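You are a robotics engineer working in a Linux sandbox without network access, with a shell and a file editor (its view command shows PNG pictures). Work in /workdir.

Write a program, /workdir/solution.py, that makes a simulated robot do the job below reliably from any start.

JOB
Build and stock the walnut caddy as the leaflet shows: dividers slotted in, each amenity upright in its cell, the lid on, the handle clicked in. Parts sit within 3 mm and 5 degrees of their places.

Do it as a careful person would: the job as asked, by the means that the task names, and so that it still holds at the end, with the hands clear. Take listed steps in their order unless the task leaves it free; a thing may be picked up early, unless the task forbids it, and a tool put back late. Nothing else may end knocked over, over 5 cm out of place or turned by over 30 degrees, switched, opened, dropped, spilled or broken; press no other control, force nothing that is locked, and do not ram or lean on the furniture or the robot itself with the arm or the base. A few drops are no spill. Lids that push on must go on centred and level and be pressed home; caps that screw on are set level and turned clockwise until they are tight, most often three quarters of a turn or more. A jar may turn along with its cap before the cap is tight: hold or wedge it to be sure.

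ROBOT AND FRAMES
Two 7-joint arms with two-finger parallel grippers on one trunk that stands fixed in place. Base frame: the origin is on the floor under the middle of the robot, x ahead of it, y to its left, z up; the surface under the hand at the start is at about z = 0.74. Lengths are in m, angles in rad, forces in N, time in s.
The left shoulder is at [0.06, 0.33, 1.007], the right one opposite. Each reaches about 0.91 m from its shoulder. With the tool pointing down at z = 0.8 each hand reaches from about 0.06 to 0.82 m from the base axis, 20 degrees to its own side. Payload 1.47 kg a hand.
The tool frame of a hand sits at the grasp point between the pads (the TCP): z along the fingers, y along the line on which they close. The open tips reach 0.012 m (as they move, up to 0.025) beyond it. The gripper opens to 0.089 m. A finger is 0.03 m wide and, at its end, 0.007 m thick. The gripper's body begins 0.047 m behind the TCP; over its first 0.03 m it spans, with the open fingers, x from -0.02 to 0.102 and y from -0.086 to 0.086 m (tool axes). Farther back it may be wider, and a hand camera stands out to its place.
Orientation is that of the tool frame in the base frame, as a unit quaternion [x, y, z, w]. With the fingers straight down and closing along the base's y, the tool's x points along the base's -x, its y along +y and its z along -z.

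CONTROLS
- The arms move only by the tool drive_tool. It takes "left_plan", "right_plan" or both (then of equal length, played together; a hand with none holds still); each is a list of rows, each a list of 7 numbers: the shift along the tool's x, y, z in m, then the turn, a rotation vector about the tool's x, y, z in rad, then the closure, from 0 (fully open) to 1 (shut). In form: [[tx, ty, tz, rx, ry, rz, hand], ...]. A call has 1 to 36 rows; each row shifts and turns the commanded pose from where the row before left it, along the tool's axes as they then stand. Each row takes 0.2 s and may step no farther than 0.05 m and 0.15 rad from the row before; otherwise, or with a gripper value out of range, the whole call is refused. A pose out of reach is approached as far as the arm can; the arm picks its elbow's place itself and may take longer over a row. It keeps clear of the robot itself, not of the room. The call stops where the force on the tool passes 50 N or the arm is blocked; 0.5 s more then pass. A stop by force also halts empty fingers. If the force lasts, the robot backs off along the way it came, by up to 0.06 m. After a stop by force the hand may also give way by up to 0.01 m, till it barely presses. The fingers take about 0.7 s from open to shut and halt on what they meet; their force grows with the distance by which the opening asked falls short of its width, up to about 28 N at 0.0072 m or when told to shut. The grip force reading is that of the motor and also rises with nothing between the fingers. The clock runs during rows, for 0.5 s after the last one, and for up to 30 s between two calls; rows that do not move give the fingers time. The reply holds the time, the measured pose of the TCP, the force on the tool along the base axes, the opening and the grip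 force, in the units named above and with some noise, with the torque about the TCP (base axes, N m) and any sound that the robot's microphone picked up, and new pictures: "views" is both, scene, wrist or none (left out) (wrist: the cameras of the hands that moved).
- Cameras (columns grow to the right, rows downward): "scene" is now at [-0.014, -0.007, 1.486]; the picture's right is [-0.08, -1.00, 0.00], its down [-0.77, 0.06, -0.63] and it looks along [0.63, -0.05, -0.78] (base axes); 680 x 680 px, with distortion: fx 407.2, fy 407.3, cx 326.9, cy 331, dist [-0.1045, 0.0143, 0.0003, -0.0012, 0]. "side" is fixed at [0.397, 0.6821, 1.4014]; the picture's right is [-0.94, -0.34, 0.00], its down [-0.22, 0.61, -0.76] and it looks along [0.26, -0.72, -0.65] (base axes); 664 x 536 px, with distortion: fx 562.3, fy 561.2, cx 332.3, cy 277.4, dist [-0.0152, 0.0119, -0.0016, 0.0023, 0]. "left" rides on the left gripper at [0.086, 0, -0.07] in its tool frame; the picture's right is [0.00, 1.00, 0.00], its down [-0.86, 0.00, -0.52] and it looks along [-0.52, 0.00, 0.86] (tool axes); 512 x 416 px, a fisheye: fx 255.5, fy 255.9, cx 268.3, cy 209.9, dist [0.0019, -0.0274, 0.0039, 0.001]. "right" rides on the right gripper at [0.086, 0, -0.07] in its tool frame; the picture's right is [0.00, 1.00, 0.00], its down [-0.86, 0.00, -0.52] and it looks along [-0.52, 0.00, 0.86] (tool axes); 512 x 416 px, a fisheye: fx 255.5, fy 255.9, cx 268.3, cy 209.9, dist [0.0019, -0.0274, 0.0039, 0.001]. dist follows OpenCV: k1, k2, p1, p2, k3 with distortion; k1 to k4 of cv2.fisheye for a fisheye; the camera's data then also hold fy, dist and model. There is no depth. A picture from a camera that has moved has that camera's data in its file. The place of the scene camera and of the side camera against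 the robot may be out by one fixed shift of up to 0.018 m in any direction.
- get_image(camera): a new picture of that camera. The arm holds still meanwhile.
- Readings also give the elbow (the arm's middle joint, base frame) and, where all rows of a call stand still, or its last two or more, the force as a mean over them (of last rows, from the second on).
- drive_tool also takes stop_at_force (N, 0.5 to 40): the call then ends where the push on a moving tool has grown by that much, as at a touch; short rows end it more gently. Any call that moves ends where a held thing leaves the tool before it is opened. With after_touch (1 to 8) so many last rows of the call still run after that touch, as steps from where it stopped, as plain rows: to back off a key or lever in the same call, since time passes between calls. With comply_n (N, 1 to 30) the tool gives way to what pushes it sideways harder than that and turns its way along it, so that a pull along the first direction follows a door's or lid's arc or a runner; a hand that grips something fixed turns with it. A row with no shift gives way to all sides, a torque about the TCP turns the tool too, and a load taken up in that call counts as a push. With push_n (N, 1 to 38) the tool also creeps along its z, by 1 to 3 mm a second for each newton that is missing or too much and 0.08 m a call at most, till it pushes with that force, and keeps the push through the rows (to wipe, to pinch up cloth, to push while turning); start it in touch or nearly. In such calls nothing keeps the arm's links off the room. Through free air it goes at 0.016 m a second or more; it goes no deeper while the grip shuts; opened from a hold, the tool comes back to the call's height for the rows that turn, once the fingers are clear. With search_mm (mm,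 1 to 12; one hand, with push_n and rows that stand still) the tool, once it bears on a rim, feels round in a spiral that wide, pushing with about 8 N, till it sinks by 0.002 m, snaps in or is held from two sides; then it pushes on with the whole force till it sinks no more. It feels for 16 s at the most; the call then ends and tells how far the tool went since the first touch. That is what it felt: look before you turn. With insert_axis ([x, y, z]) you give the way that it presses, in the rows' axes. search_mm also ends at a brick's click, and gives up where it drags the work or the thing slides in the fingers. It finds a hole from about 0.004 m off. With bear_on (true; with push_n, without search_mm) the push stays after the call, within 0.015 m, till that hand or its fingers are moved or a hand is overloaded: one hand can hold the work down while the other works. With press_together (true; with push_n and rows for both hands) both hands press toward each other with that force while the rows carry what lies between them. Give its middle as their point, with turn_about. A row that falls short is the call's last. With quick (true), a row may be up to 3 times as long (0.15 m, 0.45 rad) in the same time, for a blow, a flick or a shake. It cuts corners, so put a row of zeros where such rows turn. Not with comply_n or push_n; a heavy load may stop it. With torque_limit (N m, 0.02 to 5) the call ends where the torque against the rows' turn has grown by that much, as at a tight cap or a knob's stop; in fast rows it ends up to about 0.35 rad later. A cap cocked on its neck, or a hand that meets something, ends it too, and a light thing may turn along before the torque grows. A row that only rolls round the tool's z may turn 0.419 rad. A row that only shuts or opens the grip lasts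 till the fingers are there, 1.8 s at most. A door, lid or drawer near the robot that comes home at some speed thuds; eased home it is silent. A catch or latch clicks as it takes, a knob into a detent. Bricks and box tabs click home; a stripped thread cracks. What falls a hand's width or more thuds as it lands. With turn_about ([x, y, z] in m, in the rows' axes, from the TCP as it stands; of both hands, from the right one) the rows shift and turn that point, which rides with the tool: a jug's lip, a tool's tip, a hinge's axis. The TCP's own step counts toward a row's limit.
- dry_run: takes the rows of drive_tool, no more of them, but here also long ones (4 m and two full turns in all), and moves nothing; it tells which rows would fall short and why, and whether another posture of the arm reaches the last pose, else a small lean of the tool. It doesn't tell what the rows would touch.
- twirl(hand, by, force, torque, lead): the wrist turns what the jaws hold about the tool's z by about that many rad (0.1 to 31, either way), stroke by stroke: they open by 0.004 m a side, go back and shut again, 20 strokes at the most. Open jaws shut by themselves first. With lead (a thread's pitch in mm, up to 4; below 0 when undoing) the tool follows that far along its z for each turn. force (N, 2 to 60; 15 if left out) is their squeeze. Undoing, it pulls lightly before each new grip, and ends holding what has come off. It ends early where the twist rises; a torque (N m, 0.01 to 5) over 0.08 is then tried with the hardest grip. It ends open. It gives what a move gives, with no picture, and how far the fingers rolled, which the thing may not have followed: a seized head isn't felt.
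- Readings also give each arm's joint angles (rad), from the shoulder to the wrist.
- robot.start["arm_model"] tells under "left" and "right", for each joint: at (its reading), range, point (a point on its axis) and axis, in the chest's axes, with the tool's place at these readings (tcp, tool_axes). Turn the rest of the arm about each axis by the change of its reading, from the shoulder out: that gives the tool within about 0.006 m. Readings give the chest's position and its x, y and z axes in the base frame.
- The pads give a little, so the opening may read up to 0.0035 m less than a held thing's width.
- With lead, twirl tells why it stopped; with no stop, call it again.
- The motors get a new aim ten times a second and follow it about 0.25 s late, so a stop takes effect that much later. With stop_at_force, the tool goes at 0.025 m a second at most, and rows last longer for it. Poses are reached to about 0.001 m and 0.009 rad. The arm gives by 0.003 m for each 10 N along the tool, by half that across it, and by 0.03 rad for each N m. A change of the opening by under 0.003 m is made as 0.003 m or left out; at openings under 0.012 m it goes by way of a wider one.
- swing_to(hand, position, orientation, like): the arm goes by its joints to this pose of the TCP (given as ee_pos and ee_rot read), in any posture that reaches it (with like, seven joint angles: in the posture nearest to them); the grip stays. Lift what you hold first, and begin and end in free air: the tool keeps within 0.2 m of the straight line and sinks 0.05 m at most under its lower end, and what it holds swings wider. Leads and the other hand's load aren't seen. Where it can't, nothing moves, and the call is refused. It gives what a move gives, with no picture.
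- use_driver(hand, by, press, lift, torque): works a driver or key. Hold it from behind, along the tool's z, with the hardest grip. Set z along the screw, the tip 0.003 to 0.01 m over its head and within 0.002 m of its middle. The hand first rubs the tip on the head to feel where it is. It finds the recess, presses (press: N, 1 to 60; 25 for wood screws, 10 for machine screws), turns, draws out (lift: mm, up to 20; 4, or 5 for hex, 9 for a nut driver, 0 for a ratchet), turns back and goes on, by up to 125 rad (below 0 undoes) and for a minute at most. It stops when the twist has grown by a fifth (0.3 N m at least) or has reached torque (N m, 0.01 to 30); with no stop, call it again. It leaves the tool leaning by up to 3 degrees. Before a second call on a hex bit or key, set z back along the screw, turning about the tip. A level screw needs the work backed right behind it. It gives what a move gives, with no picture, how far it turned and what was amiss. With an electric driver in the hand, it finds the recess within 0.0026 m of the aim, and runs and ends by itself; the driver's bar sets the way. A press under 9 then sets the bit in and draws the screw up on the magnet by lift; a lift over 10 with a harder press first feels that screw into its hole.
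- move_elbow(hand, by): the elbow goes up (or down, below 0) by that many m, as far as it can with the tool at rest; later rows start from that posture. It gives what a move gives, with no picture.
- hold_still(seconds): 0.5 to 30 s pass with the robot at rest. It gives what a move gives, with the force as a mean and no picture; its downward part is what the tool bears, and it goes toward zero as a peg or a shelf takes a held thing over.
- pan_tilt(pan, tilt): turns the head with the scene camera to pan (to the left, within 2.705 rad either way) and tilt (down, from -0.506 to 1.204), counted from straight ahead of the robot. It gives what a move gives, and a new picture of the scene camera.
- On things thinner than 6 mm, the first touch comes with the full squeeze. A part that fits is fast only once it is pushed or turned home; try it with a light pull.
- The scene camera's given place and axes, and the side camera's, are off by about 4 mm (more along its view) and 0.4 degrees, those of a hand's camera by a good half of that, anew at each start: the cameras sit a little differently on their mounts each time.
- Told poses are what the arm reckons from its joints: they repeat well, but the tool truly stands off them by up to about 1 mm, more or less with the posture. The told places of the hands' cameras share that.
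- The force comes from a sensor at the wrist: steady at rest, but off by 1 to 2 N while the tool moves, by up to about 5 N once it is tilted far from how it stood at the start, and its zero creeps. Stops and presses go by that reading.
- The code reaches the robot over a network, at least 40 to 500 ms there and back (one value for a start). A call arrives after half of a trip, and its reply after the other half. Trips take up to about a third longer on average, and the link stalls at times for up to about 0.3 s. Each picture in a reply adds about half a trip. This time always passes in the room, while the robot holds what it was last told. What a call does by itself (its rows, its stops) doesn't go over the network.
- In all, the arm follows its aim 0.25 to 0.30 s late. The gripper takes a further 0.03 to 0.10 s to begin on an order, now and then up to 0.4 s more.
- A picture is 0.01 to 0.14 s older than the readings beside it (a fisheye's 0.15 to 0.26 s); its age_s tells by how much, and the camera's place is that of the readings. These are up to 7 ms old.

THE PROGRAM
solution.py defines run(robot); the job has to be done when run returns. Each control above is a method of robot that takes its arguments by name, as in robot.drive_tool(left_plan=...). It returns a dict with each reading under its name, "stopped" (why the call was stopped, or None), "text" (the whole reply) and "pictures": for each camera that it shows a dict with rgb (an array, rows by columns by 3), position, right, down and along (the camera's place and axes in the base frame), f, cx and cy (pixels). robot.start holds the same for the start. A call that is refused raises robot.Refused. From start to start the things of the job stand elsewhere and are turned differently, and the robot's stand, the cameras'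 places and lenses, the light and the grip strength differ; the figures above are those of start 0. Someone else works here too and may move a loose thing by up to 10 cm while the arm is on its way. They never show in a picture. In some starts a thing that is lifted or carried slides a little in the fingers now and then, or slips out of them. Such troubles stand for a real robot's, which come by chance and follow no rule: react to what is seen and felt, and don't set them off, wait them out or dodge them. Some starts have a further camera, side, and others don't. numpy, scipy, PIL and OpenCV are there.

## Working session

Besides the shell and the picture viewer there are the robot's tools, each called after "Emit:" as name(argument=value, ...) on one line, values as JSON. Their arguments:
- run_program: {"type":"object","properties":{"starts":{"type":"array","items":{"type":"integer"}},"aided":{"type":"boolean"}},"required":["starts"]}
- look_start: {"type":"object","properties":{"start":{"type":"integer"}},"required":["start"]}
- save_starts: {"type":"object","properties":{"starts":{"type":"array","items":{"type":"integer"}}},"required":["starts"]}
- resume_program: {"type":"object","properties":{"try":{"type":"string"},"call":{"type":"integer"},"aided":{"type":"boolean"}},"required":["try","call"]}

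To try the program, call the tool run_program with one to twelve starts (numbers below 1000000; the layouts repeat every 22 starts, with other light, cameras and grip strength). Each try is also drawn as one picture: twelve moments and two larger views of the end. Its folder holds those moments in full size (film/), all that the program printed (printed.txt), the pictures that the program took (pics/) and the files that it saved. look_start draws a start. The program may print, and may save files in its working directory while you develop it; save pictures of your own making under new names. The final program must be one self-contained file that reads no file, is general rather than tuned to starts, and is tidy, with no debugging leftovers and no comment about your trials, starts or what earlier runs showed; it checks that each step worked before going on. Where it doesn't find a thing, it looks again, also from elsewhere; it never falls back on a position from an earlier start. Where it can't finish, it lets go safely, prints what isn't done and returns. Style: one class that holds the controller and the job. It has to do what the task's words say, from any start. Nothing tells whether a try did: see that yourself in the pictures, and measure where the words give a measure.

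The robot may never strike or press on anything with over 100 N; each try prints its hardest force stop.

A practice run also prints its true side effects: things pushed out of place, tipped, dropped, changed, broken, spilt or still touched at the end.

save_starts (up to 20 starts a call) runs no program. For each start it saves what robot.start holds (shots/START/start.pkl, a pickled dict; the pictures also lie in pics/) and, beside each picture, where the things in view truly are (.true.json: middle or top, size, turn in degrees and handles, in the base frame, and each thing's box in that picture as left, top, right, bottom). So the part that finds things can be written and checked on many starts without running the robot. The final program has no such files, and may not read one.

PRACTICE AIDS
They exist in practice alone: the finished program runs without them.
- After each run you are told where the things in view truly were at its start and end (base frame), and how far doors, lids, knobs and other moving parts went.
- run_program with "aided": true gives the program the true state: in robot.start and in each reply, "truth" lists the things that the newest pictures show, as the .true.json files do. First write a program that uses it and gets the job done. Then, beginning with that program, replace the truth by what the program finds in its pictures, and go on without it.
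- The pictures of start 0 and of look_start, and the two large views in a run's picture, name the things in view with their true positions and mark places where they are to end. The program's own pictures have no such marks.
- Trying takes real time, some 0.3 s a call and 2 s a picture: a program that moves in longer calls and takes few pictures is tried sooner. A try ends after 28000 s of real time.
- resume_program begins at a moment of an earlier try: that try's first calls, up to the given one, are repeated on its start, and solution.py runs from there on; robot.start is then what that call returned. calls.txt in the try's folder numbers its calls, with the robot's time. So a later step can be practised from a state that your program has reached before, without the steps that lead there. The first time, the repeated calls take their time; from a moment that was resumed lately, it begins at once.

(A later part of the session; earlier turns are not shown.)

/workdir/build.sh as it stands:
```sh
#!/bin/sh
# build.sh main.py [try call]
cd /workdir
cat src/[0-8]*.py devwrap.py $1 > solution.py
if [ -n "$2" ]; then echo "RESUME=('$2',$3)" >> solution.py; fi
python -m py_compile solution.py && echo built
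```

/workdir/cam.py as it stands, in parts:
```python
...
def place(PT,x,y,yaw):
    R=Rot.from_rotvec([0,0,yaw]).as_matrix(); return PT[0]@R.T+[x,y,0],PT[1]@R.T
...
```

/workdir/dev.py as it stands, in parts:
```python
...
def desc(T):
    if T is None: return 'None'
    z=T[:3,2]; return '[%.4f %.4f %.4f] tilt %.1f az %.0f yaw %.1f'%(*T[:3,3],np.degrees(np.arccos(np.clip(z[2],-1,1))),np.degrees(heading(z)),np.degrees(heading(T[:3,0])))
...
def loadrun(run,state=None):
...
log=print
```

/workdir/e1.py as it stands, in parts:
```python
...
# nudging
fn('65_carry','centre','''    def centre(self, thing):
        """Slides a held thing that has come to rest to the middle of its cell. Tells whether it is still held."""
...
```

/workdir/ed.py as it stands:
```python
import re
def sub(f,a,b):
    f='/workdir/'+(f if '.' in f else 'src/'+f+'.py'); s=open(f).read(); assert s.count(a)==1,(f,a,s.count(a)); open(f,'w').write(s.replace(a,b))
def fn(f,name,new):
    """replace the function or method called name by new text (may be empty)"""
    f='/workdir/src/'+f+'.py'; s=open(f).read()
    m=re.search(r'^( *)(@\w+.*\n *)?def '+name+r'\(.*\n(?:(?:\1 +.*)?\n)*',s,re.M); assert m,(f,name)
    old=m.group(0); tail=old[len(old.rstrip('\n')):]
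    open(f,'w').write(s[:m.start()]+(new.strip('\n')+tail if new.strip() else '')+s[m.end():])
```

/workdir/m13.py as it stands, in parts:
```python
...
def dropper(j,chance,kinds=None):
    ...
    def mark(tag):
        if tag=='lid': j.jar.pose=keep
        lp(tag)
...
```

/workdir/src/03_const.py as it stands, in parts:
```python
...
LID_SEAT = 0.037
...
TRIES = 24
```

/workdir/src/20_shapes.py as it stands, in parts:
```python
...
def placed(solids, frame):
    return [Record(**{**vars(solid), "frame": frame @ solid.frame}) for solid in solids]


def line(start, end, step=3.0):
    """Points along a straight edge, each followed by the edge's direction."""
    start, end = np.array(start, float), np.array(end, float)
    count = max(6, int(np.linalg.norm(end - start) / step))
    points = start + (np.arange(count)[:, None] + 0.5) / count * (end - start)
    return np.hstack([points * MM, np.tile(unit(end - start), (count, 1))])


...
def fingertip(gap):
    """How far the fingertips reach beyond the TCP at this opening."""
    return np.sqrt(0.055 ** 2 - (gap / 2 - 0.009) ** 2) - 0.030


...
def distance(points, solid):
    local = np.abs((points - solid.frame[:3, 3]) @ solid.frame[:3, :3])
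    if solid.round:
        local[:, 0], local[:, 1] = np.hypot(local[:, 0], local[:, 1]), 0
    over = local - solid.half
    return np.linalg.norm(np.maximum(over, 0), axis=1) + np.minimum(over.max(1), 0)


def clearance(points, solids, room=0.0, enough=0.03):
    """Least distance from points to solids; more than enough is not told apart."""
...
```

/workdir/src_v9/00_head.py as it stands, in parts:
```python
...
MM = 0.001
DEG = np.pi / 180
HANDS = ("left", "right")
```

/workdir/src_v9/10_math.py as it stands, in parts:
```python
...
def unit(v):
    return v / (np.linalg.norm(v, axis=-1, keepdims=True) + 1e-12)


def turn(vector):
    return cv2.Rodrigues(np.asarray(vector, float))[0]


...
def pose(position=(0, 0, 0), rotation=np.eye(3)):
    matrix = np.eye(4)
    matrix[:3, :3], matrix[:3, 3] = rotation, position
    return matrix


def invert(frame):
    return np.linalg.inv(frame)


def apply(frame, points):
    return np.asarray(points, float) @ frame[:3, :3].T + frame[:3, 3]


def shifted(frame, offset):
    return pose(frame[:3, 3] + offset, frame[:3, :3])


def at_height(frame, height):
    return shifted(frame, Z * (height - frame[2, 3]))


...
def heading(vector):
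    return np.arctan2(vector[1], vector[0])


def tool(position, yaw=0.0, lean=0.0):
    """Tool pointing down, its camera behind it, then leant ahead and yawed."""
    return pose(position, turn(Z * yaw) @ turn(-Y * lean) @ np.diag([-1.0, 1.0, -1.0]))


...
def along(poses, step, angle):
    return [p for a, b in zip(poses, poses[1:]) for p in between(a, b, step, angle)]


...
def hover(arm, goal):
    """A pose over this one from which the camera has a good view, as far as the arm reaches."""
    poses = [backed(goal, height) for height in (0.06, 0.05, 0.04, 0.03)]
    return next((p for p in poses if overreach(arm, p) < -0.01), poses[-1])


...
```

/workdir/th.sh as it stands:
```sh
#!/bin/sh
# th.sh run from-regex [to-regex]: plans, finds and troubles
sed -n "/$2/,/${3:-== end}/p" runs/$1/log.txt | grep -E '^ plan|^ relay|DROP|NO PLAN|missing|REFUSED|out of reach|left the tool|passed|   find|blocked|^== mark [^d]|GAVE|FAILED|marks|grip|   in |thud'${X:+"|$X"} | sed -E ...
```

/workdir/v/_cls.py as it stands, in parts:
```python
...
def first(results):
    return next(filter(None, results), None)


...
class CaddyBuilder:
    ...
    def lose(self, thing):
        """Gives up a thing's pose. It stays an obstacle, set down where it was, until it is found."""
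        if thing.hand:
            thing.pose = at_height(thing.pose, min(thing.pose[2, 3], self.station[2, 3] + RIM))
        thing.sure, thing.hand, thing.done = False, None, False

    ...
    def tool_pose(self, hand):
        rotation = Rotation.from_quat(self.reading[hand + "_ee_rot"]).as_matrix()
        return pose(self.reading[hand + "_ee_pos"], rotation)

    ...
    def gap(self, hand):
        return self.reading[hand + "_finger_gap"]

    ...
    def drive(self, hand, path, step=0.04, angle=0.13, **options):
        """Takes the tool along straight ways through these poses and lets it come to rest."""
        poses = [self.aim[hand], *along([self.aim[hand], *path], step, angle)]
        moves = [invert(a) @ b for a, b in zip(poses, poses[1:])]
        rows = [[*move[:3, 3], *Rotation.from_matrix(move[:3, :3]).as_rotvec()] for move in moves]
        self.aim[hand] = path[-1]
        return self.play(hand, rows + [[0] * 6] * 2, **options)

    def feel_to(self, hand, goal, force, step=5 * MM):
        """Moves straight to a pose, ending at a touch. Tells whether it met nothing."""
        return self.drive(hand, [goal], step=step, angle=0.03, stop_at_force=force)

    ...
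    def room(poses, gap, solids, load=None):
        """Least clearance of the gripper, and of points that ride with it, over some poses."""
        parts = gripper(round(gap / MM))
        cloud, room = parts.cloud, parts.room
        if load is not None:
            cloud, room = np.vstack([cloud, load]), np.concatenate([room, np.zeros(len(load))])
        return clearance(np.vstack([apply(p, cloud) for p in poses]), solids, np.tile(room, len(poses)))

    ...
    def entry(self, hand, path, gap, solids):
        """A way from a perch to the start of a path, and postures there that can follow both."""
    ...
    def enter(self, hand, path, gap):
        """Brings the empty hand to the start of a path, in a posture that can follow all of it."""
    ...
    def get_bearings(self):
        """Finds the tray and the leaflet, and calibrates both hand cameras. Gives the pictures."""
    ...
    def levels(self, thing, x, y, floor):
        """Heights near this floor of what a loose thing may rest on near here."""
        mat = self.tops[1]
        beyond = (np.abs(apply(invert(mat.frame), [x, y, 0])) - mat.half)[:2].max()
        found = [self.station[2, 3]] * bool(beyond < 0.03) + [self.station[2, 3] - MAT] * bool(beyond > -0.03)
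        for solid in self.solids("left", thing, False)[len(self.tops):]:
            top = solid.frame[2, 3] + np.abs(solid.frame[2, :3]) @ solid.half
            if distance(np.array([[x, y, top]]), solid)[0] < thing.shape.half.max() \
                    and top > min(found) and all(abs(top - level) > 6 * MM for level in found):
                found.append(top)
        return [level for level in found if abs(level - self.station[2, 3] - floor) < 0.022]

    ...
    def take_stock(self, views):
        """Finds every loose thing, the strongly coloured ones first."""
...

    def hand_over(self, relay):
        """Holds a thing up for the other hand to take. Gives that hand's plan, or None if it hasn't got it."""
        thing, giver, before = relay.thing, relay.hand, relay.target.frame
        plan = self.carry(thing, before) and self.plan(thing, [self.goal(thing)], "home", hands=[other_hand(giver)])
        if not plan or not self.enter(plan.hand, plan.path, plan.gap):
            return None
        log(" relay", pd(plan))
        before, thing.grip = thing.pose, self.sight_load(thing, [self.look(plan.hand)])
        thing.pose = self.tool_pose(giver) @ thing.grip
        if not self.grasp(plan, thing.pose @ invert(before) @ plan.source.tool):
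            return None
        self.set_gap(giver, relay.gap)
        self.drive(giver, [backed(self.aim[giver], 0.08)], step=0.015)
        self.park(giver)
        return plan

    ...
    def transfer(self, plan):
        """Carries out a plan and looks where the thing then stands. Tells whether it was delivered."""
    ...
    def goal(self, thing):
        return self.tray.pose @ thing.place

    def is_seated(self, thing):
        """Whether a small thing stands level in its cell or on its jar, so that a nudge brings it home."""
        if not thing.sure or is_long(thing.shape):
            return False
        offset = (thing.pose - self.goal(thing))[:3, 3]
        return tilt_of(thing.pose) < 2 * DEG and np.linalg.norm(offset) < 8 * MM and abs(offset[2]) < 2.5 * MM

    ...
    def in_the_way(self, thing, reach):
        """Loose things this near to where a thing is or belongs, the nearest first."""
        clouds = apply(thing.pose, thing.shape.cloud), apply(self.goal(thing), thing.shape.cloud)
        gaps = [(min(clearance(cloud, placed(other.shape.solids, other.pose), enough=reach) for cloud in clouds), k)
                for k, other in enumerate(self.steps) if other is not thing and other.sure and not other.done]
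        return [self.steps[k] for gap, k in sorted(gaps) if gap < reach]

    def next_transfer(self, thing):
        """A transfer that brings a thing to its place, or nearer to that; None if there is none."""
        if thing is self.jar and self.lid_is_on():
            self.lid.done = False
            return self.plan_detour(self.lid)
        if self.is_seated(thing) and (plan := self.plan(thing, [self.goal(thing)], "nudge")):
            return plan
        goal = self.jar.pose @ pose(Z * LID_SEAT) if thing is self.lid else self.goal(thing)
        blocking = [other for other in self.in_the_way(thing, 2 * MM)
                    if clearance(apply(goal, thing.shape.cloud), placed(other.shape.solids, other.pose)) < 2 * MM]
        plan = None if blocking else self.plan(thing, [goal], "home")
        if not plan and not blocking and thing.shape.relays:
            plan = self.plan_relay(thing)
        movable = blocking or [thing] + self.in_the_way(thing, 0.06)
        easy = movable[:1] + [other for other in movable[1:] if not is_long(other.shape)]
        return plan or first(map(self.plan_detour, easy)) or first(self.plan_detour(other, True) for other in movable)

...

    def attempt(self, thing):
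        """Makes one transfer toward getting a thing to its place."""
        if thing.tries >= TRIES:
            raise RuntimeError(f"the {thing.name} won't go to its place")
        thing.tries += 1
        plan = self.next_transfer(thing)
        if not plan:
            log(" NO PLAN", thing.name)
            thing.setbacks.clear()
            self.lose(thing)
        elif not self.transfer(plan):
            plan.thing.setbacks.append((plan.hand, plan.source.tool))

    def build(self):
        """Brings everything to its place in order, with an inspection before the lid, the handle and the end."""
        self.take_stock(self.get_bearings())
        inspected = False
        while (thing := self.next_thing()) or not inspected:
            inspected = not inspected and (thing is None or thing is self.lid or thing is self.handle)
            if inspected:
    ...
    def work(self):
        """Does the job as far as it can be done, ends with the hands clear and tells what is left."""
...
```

View /workdir/v/a.png

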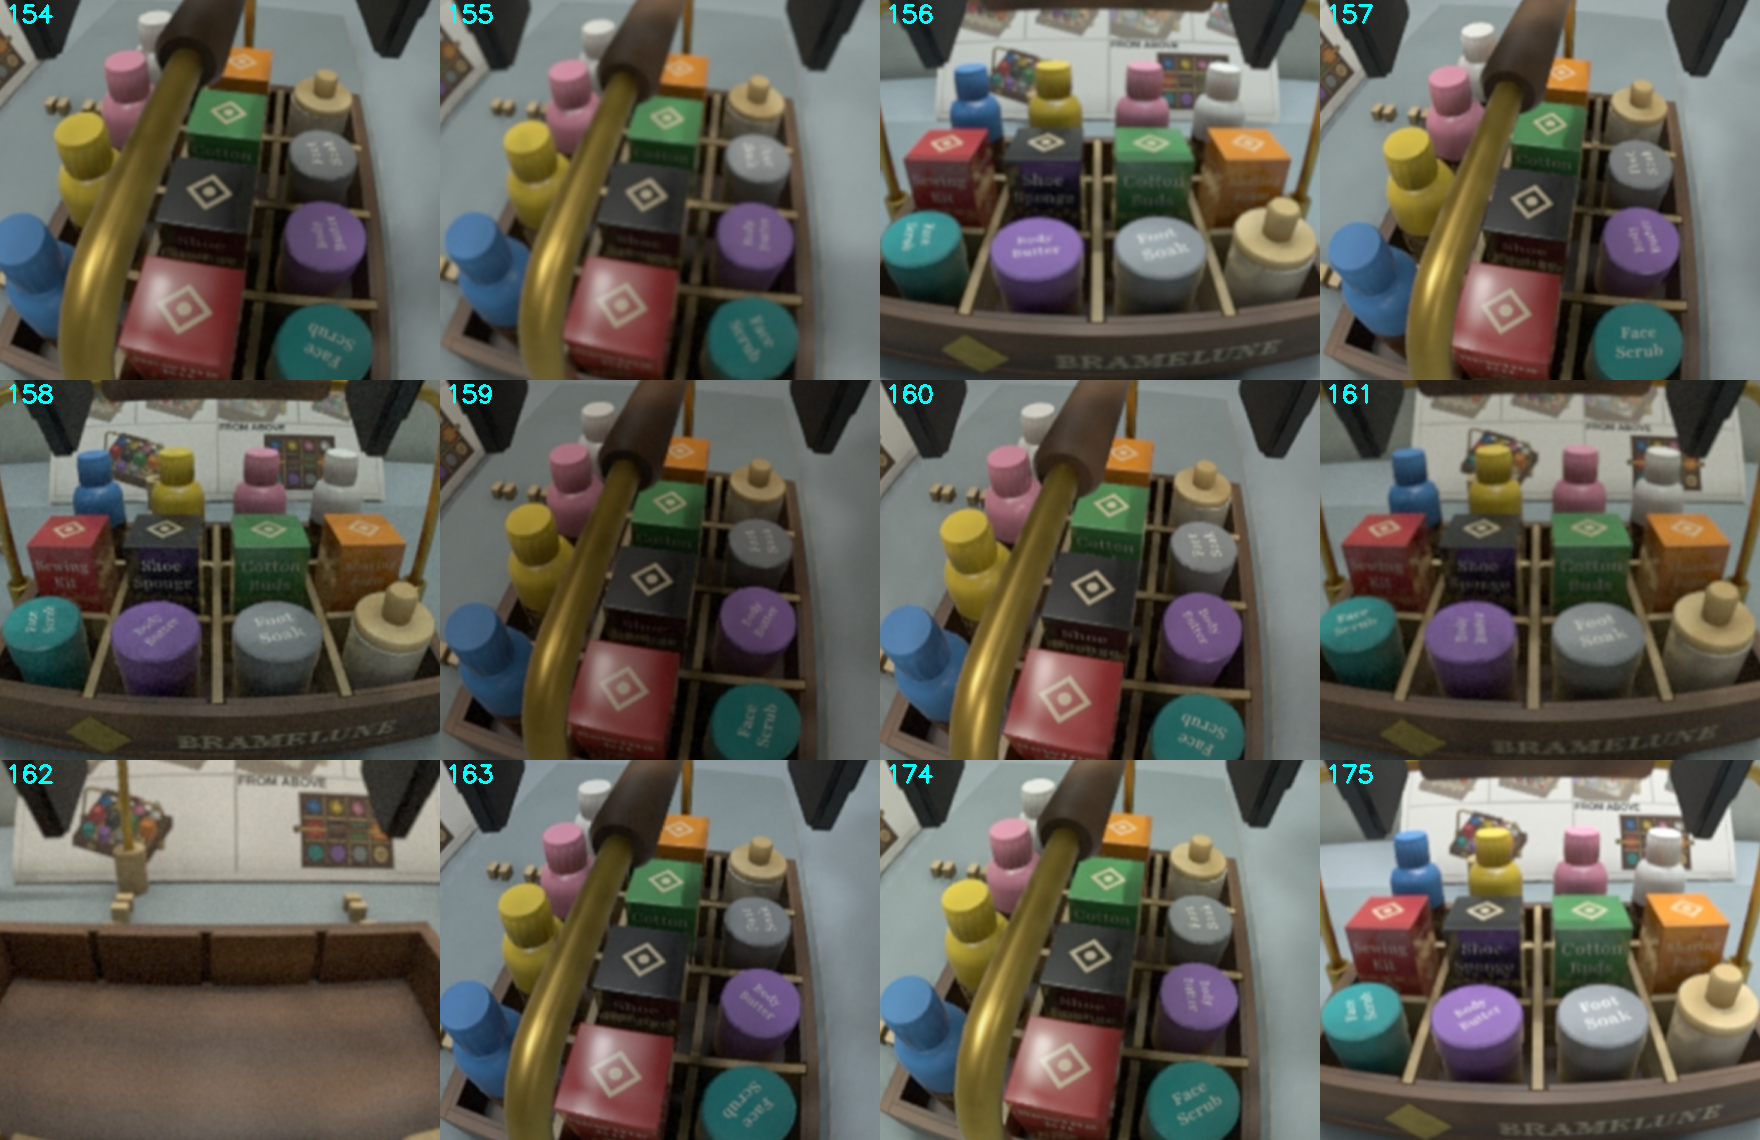

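```bash
cd /workdir && cat >> src/60_plan.py <<'E'

    def plan_drag(self, thing):
        """A hand, and a path for its shut fingertips, that draw a thing by its top to where it has most room."""
        solids, cloud = self.solids("left", without=thing), apply(thing.pose, thing.shape.cloud)
        core = apply(thing.pose, thing.shape.core)
        level = cloud[::5] * [1, 1, 0] + Z * core[2]
        walls = [solid for solid in solids if top_of(solid) > core[2]]
        strokes = [turn(Z * a * DEG) @ X * length for a in range(0, 360, 15) for length in (0.012, 0.024)]
        spaces = [np.min([distance(level + stroke, wall) for wall in walls], 0).clip(max=0.025).mean()
                  for stroke in strokes]
        for k, ahead, quarter, hand in product(np.argsort(spaces)[:-13:-1], (0, 6, 12, 15), range(4), HANDS):
            start = tool(core + unit(strokes[k]) * ahead * MM, heading(strokes[k]) + quarter * np.pi / 2)
            under = (np.abs(apply(invert(start), cloud)[:, :2]) < [0.015, 0.007]).all(1)
            if under.any():
                start = at_height(start, cloud[under, 2].max() + fingertip(0))
                path = [hover(self.arms[hand], start), start, shifted(start, strokes[k])]
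                if self.room(along(path, 0.01, 1), 0, solids) > 1.5 * MM \
                        and self.entry(hand, path, 0, self.solids(hand)):
                    return hand, path
        return None
E
python - <<'E'
from ed import *
sub('20_shapes','''def line(start, end, step=3.0):''','''def top_of(solid):
    return solid.frame[2, 3] + np.abs(solid.frame[2, :3]) @ solid.half


def line(start, end, step=3.0):''')
sub('55_look','top = solid.frame[2, 3] + np.abs(solid.frame[2, :3]) @ solid.half','top = top_of(solid)')
sub('65_carry','''    def hand_over(self, relay):''','''    def drag(self, hand, path):
        """Sets the shut fingertips lightly on a thing and draws it along."""
        above, start, end = path
        log(" plan drag", hand, desc(start), (end - start)[:3, 3])
        if not self.enter(hand, path, 0):
            return
        touched = not self.feel_to(hand, shifted(start, -Z * 6 * MM), 3, 2 * MM)
        if touched and self.aim[hand][2, 3] < start[2, 3] + 5 * MM:
            self.drive(hand, [shifted(self.aim[hand], -Z * MM)])
            self.feel_to(hand, shifted(self.aim[hand], (end - start)[:3, 3]), 8, 2 * MM)
        self.drive(hand, [hover(self.arms[hand], self.aim[hand])], step=0.015)

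    def hand_over(self, relay):''')
sub('70_job','''            thing.setbacks.clear()
''','''            if thing.tries % 2 and not self.is_seated(thing) and (stroke := self.plan_drag(thing)):
                self.drag(*stroke)
            thing.setbacks.clear()
''')
sub('70_job','''"""Makes one transfer toward getting a thing to its place."""''','''"""Makes one transfer toward getting a thing to its place.

        Where there is none, the thing is looked at anew, and every other time first drawn into the open.
        """''')
E
cat > m14.py <<'E'
def main(j):
    j.take_stock=j.get_bearings=j.inspect=lambda *a:None
    j.parked=set(); j.aim={h:j.tool_pose(h) for h in HANDS}; j.asked_gap={h:j.gap(h) for h in HANDS}
    t=j.dividers[1]; t.sure=False; t.tries=1; t.pose=shifted(t.pose,-X*0.06)
    j.steps=j.steps; mark=j.mark
    def stop(tag): mark(tag); raise RuntimeError('enough')
    j.mark=stop
    j.work()
    print('tries',[t.tries for t in j.steps])
E
./build.sh m14.py 034_start162 87; cat > t5.py <<'E'
from dev import *
j=loadrun('034_start162'); t=j.dividers[1]; t0=time.time()
h,p=j.plan_drag(t); print(h,[desc(x) for x in p],time.time()-t0)
E
python t5.py
```

```text
built
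left ['[0.6636 -0.0058 0.8665] tilt 180.0 az 0 yaw 165.0', '[0.6636 -0.0058 0.8065] tilt 180.0 az 0 yaw 165.0', '[0.6868 -0.0120 0.8065] tilt 180.0 az 0 yaw 165.0'] 0.18452763557434082
```

Emit:
resume_program(try="034_start162", call=87)

```text
start 162: the program ran to its end; ended at 574 s after 137 calls; force stops 0; side effects: none; picture: runs/035_start162/film.png
truly, at the start (base frame, m): long divider middle [0.68, -0.015, 0.767], turned -90.0 degrees; long divider middle [0.718, -0.015, 0.767], turned -90.0 degrees; short divider middle [0.605, 0.295, 0.767], turned 0.0 degrees; short divider middle [0.605, 0.25, 0.767], turned 0.0 degrees; short divider middle [0.605, 0.205, 0.767], turned 0.0 degrees; mouth rinse middle [0.712, -0.349, 0.798], turned -33.0 degrees; hair balm middle [0.724, -0.201, 0.798], turned -136.0 degrees; bath foam middle [0.625, -0.308, 0.798], turned -109.0 degrees; hand cream middle [0.833, -0.28, 0.757], turned -89.0 degrees; sewing kit carton middle [0.569, -0.322, 0.785], turned -97.0 degrees; shoe sponge carton middle [0.656, -0.241, 0.785], turned -119.0 degrees; cotton buds carton middle [0.569, -0.25, 0.785], turned -87.0 degrees; shaving foam carton middle [0.645, -0.166, 0.785], turned 158.0 degrees; face scrub pot middle [0.487, -0.252, 0.775], turned 13.0 degrees; body butter pot middle [0.39, -0.213, 0.763], turned 168.0 degrees; foot soak pot middle [0.569, -0.178, 0.775], turned -90.0 degrees
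truly, at the end (base frame, m): long divider middle [0.532, 0.005, 0.777], turned -90.0 degrees; long divider middle [0.584, 0.005, 0.777], turned -90.0 degrees; short divider middle [0.605, 0.295, 0.767], turned 0.0 degrees; short divider middle [0.605, 0.25, 0.767], turned 0.0 degrees; short divider middle [0.605, 0.205, 0.767], turned 0.0 degrees; mouth rinse middle [0.712, -0.349, 0.798], turned -33.0 degrees; hair balm middle [0.724, -0.201, 0.798], turned -136.0 degrees; bath foam middle [0.625, -0.308, 0.798], turned -109.0 degrees; hand cream middle [0.833, -0.28, 0.757], turned -89.0 degrees; sewing kit carton middle [0.569, -0.322, 0.785], turned -97.0 degrees; shoe sponge carton middle [0.656, -0.241, 0.785], turned -119.0 degrees; cotton buds carton middle [0.569, -0.25, 0.785], turned -87.0 degrees; shaving foam carton middle [0.349, -0.049, 0.773], turned 180.0 degrees; face scrub pot middle [0.487, -0.252, 0.775], turned 13.0 degrees; body butter pot middle [0.39, -0.213, 0.763], turned 168.0 degrees; foot soak pot middle [0.569, -0.178, 0.775], turned -90.0 degrees
Stopped: enough
Not done: short divider, short divider, short divider, mouth rinse, hair balm, bath foam, hand cream, sewing kit, shoe sponge, cotton buds, shaving foam, cream jar, face scrub, body butter, foot soak, lid, handle
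tries [1, 7, 0, 0, 0, 0, 0, 0, 0, 0, 0, 0, 0, 0, 0, 0, 0, 0, 0]
```

```bash
cd /workdir && N=50 X="track|   load|slot|tipping" W=150 ./th.sh 035_start162 "."; grep -A7 "plan drag" runs/035_start162/log.txt | cut -c1-190 | head -30
```

```text
find LD 3 [.650 -.009 .754] tilt 0.1 yaw 90.3 1.0
marks None None
plan shaving foam aside r (sl0 w0.6 r16.6)>(sl0 w0.8 r30.0) c0.1 g22
track shaving foam [.645 -.165 .751] tilt 0.1 yaw 68.0 1.22 moved [-0.2 0.6 -0. ]
marks 2.71 None
find shaving foam 3 [.675 -.162 .751] tilt 0.1 yaw 62.3 1.31
marks 3.47 None
plan shaving foam aside r (sl0 w3.9 r24.8)>(sl0 w3.9 r30.0) c0.5 g22
track shaving foam [.675 -.161 .751] tilt 0.1 yaw 62.3 1.11 moved [ 0.1 0.5 -0. ]
marks 2.84 None
grip .035 8.2 [ 0.7 0.5 -0.1] [ .483 -.055 -0.39 ]
load right 1 shift [-1.6 0.4 0.9] turn [-0.2 0.8 0. ] [1.09 1.11]
in [0. 0. 0.] [-0.6 0.9 0.2]
track shaving foam [.349 -.049 .739] tilt 0.3 yaw 179.7 1.18 moved [-0.4 -0.1 -0. ]
marks 3.46 None
NO PLAN LD
find LD 3 [.651 -.002 .752] tilt 0.1 yaw 90.3 1.15
marks None None
NO PLAN LD
plan drag left [.663 -.005 .807] tilt 0.0 yaw 165.0 DOWN [ .023 -.006 0. ]
find LD 3 [.649 -.002 .755] tilt 61.3 yaw 89.9 1.14
marks 2.21 None
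plan LD aside r (sl0 w2.1 r2.9)>(sl0 w2.6 r8.7) c2.1 g7
track LD [.650 -.002 .755] tilt 61.7 yaw 89.6 0.96 moved [0.6 0.4 0.1]
grip .006 27.0 [-4.7 -1.1 13.5] [ 1.34 2.25 1.03]
in [0. 0. 0.] [1.2 0.1 2.9]
find LD 3 [.328 .151 .740] tilt 0.1 yaw 89.8 1.25
marks 5.92 1.54
plan LD home l (sl0 w2.2 r13.1)>(sl0 w2.1 r12.7) c0.1 g22
track LD [.328 .151 .740] tilt 0.0 yaw 89.9 1.23 moved [-0.1 0.3 0. ]
grip .003 25.3 [ 0.1 0.5 -0.1] [ .172 -.265 .612]
load right 2 shift [-0.6 -1.1 0.7] turn [0. 0.3 0.2] [1.04 1.05]
tipping 0 0.02
slot 0 1 [ 0.9 0. -0.6]
track LD [.584 .005 .762] tilt 0.3 yaw 89.9 1.13 moved [-0.8 -0.4 0. ]
== mark LD call 222 t568 cpu 71
 plan drag left [0.6633 -0.0059 0.8072] tilt 0.0 az 0 yaw 165.0 DOWN [ 0.0232 -0.0062  0.    ]
  #145 t376 drive r [0.5216, -0.0498, 1.0296] e[-0.1 0.1 -0.4|3 1 -0] F [0.6, 0.1, 0.5] T [-0.02, 0.09, 0.04] gap 0.0883 0.0   
  #146 t378 swing r [0.4001, -0.4199, 1.0295]  F [0.6, 0.2, 0.2] T [-0.02, 0.09, 0.01] gap 0.0883 0.0   
  #147 t381 swing l [0.5313, 0.0669, 1.0298]  F [-0.3, 0.6, -0.2] T [-0.1, -0.06, -0.01] gap 0.089 0.1   
  #148 t384 drive l [0.6631, -0.006, 0.8672] e[-0.2 -0.1 0.0|-2 0 1] F [-0.1, 0.3, -0.2] T [-0.06, -0.03, -0.01] gap 0.0 22.7   
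  #149 t391 drive l [0.6639, -0.0055, 0.8061] e[0.6 0.4 4.9|-2 0 1] F [-0.2, 0.0, 0.3] T [-0.01, -0.03, 0.0] gap 0.0 22.5 stopped in row 33 (left hand): the force on the tool changed by as m
  #150 t393 drive l [0.6634, -0.0058, 0.8059] e[-0.5 -0.3 0.8|0 0 0] F [0.0, 0.3, 2.3] T [-0.03, -0.03, 0.0] gap 0.0 22.1   
  #151 t396 drive l [0.686, -0.0117, 0.8051] e[-1.1 0.0 0.0|0 0 0] F [-0.6, 0.6, -0.2] T [-0.1, -0.1, -0.01] gap 0.0 22.4   
```

```bash
cd /workdir && python - <<'E'
from ed import *
sub('70_job','''    def next_transfer(self, thing):''','''    def destination(self, thing):
        return self.jar.pose @ pose(Z * LID_SEAT) if thing is self.lid else self.goal(thing)

    def blockers(self, thing):
        """Loose things that lie where this one is to go."""
        cloud = apply(self.destination(thing), thing.shape.cloud)
        return [other for other in self.in_the_way(thing, 2 * MM)
                if clearance(cloud, placed(other.shape.solids, other.pose)) < 2 * MM]

    def next_transfer(self, thing):''')
sub('70_job','''        goal = self.jar.pose @ pose(Z * LID_SEAT) if thing is self.lid else self.goal(thing)
        blocking = [other for other in self.in_the_way(thing, 2 * MM)
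                    if clearance(apply(goal, thing.shape.cloud), placed(other.shape.solids, other.pose)) < 2 * MM]
        plan = None if blocking else self.plan(thing, [goal], "home")
''','''        blocking = self.blockers(thing)
        plan = None if blocking else self.plan(thing, [self.destination(thing)], "home")
''')
fn('70_job','attempt','''    def attempt(self, thing):
        """Makes one transfer toward getting a thing to its place.

        Where there is none, what is stuck is looked at anew, and every other time first drawn into the open.
        """
        if thing.tries >= TRIES:
            raise RuntimeError(f"the {thing.name} won't go to its place")
        thing.tries += 1
        plan = self.next_transfer(thing)
        if not plan:
            log(" NO PLAN", thing.name)
            stuck = first(self.blockers(thing)) or thing
            if thing.tries % 2 and not self.is_seated(stuck) and (stroke := self.plan_drag(stuck)):
                self.drag(*stroke)
            stuck.setbacks.clear()
            self.lose(stuck)
        elif not self.transfer(plan):
            plan.thing.setbacks.append((plan.hand, plan.source.tool))
''')
s=open('m13.py').read()
open('m15.py','w').write(s[:s.index('def main')]+'''def main(j):
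    j.take_stock(j.get_bearings()); log('tray',desc(j.tray.pose),j.mount); j.mark('stock')
    j.take_stock=j.get_bearings=lambda *a:None
    dropper(j,0.25)
    j.work()
    print('tries',[t.tries for t in j.steps])
''')
E
./build.sh m15.py
```

```text
built
```

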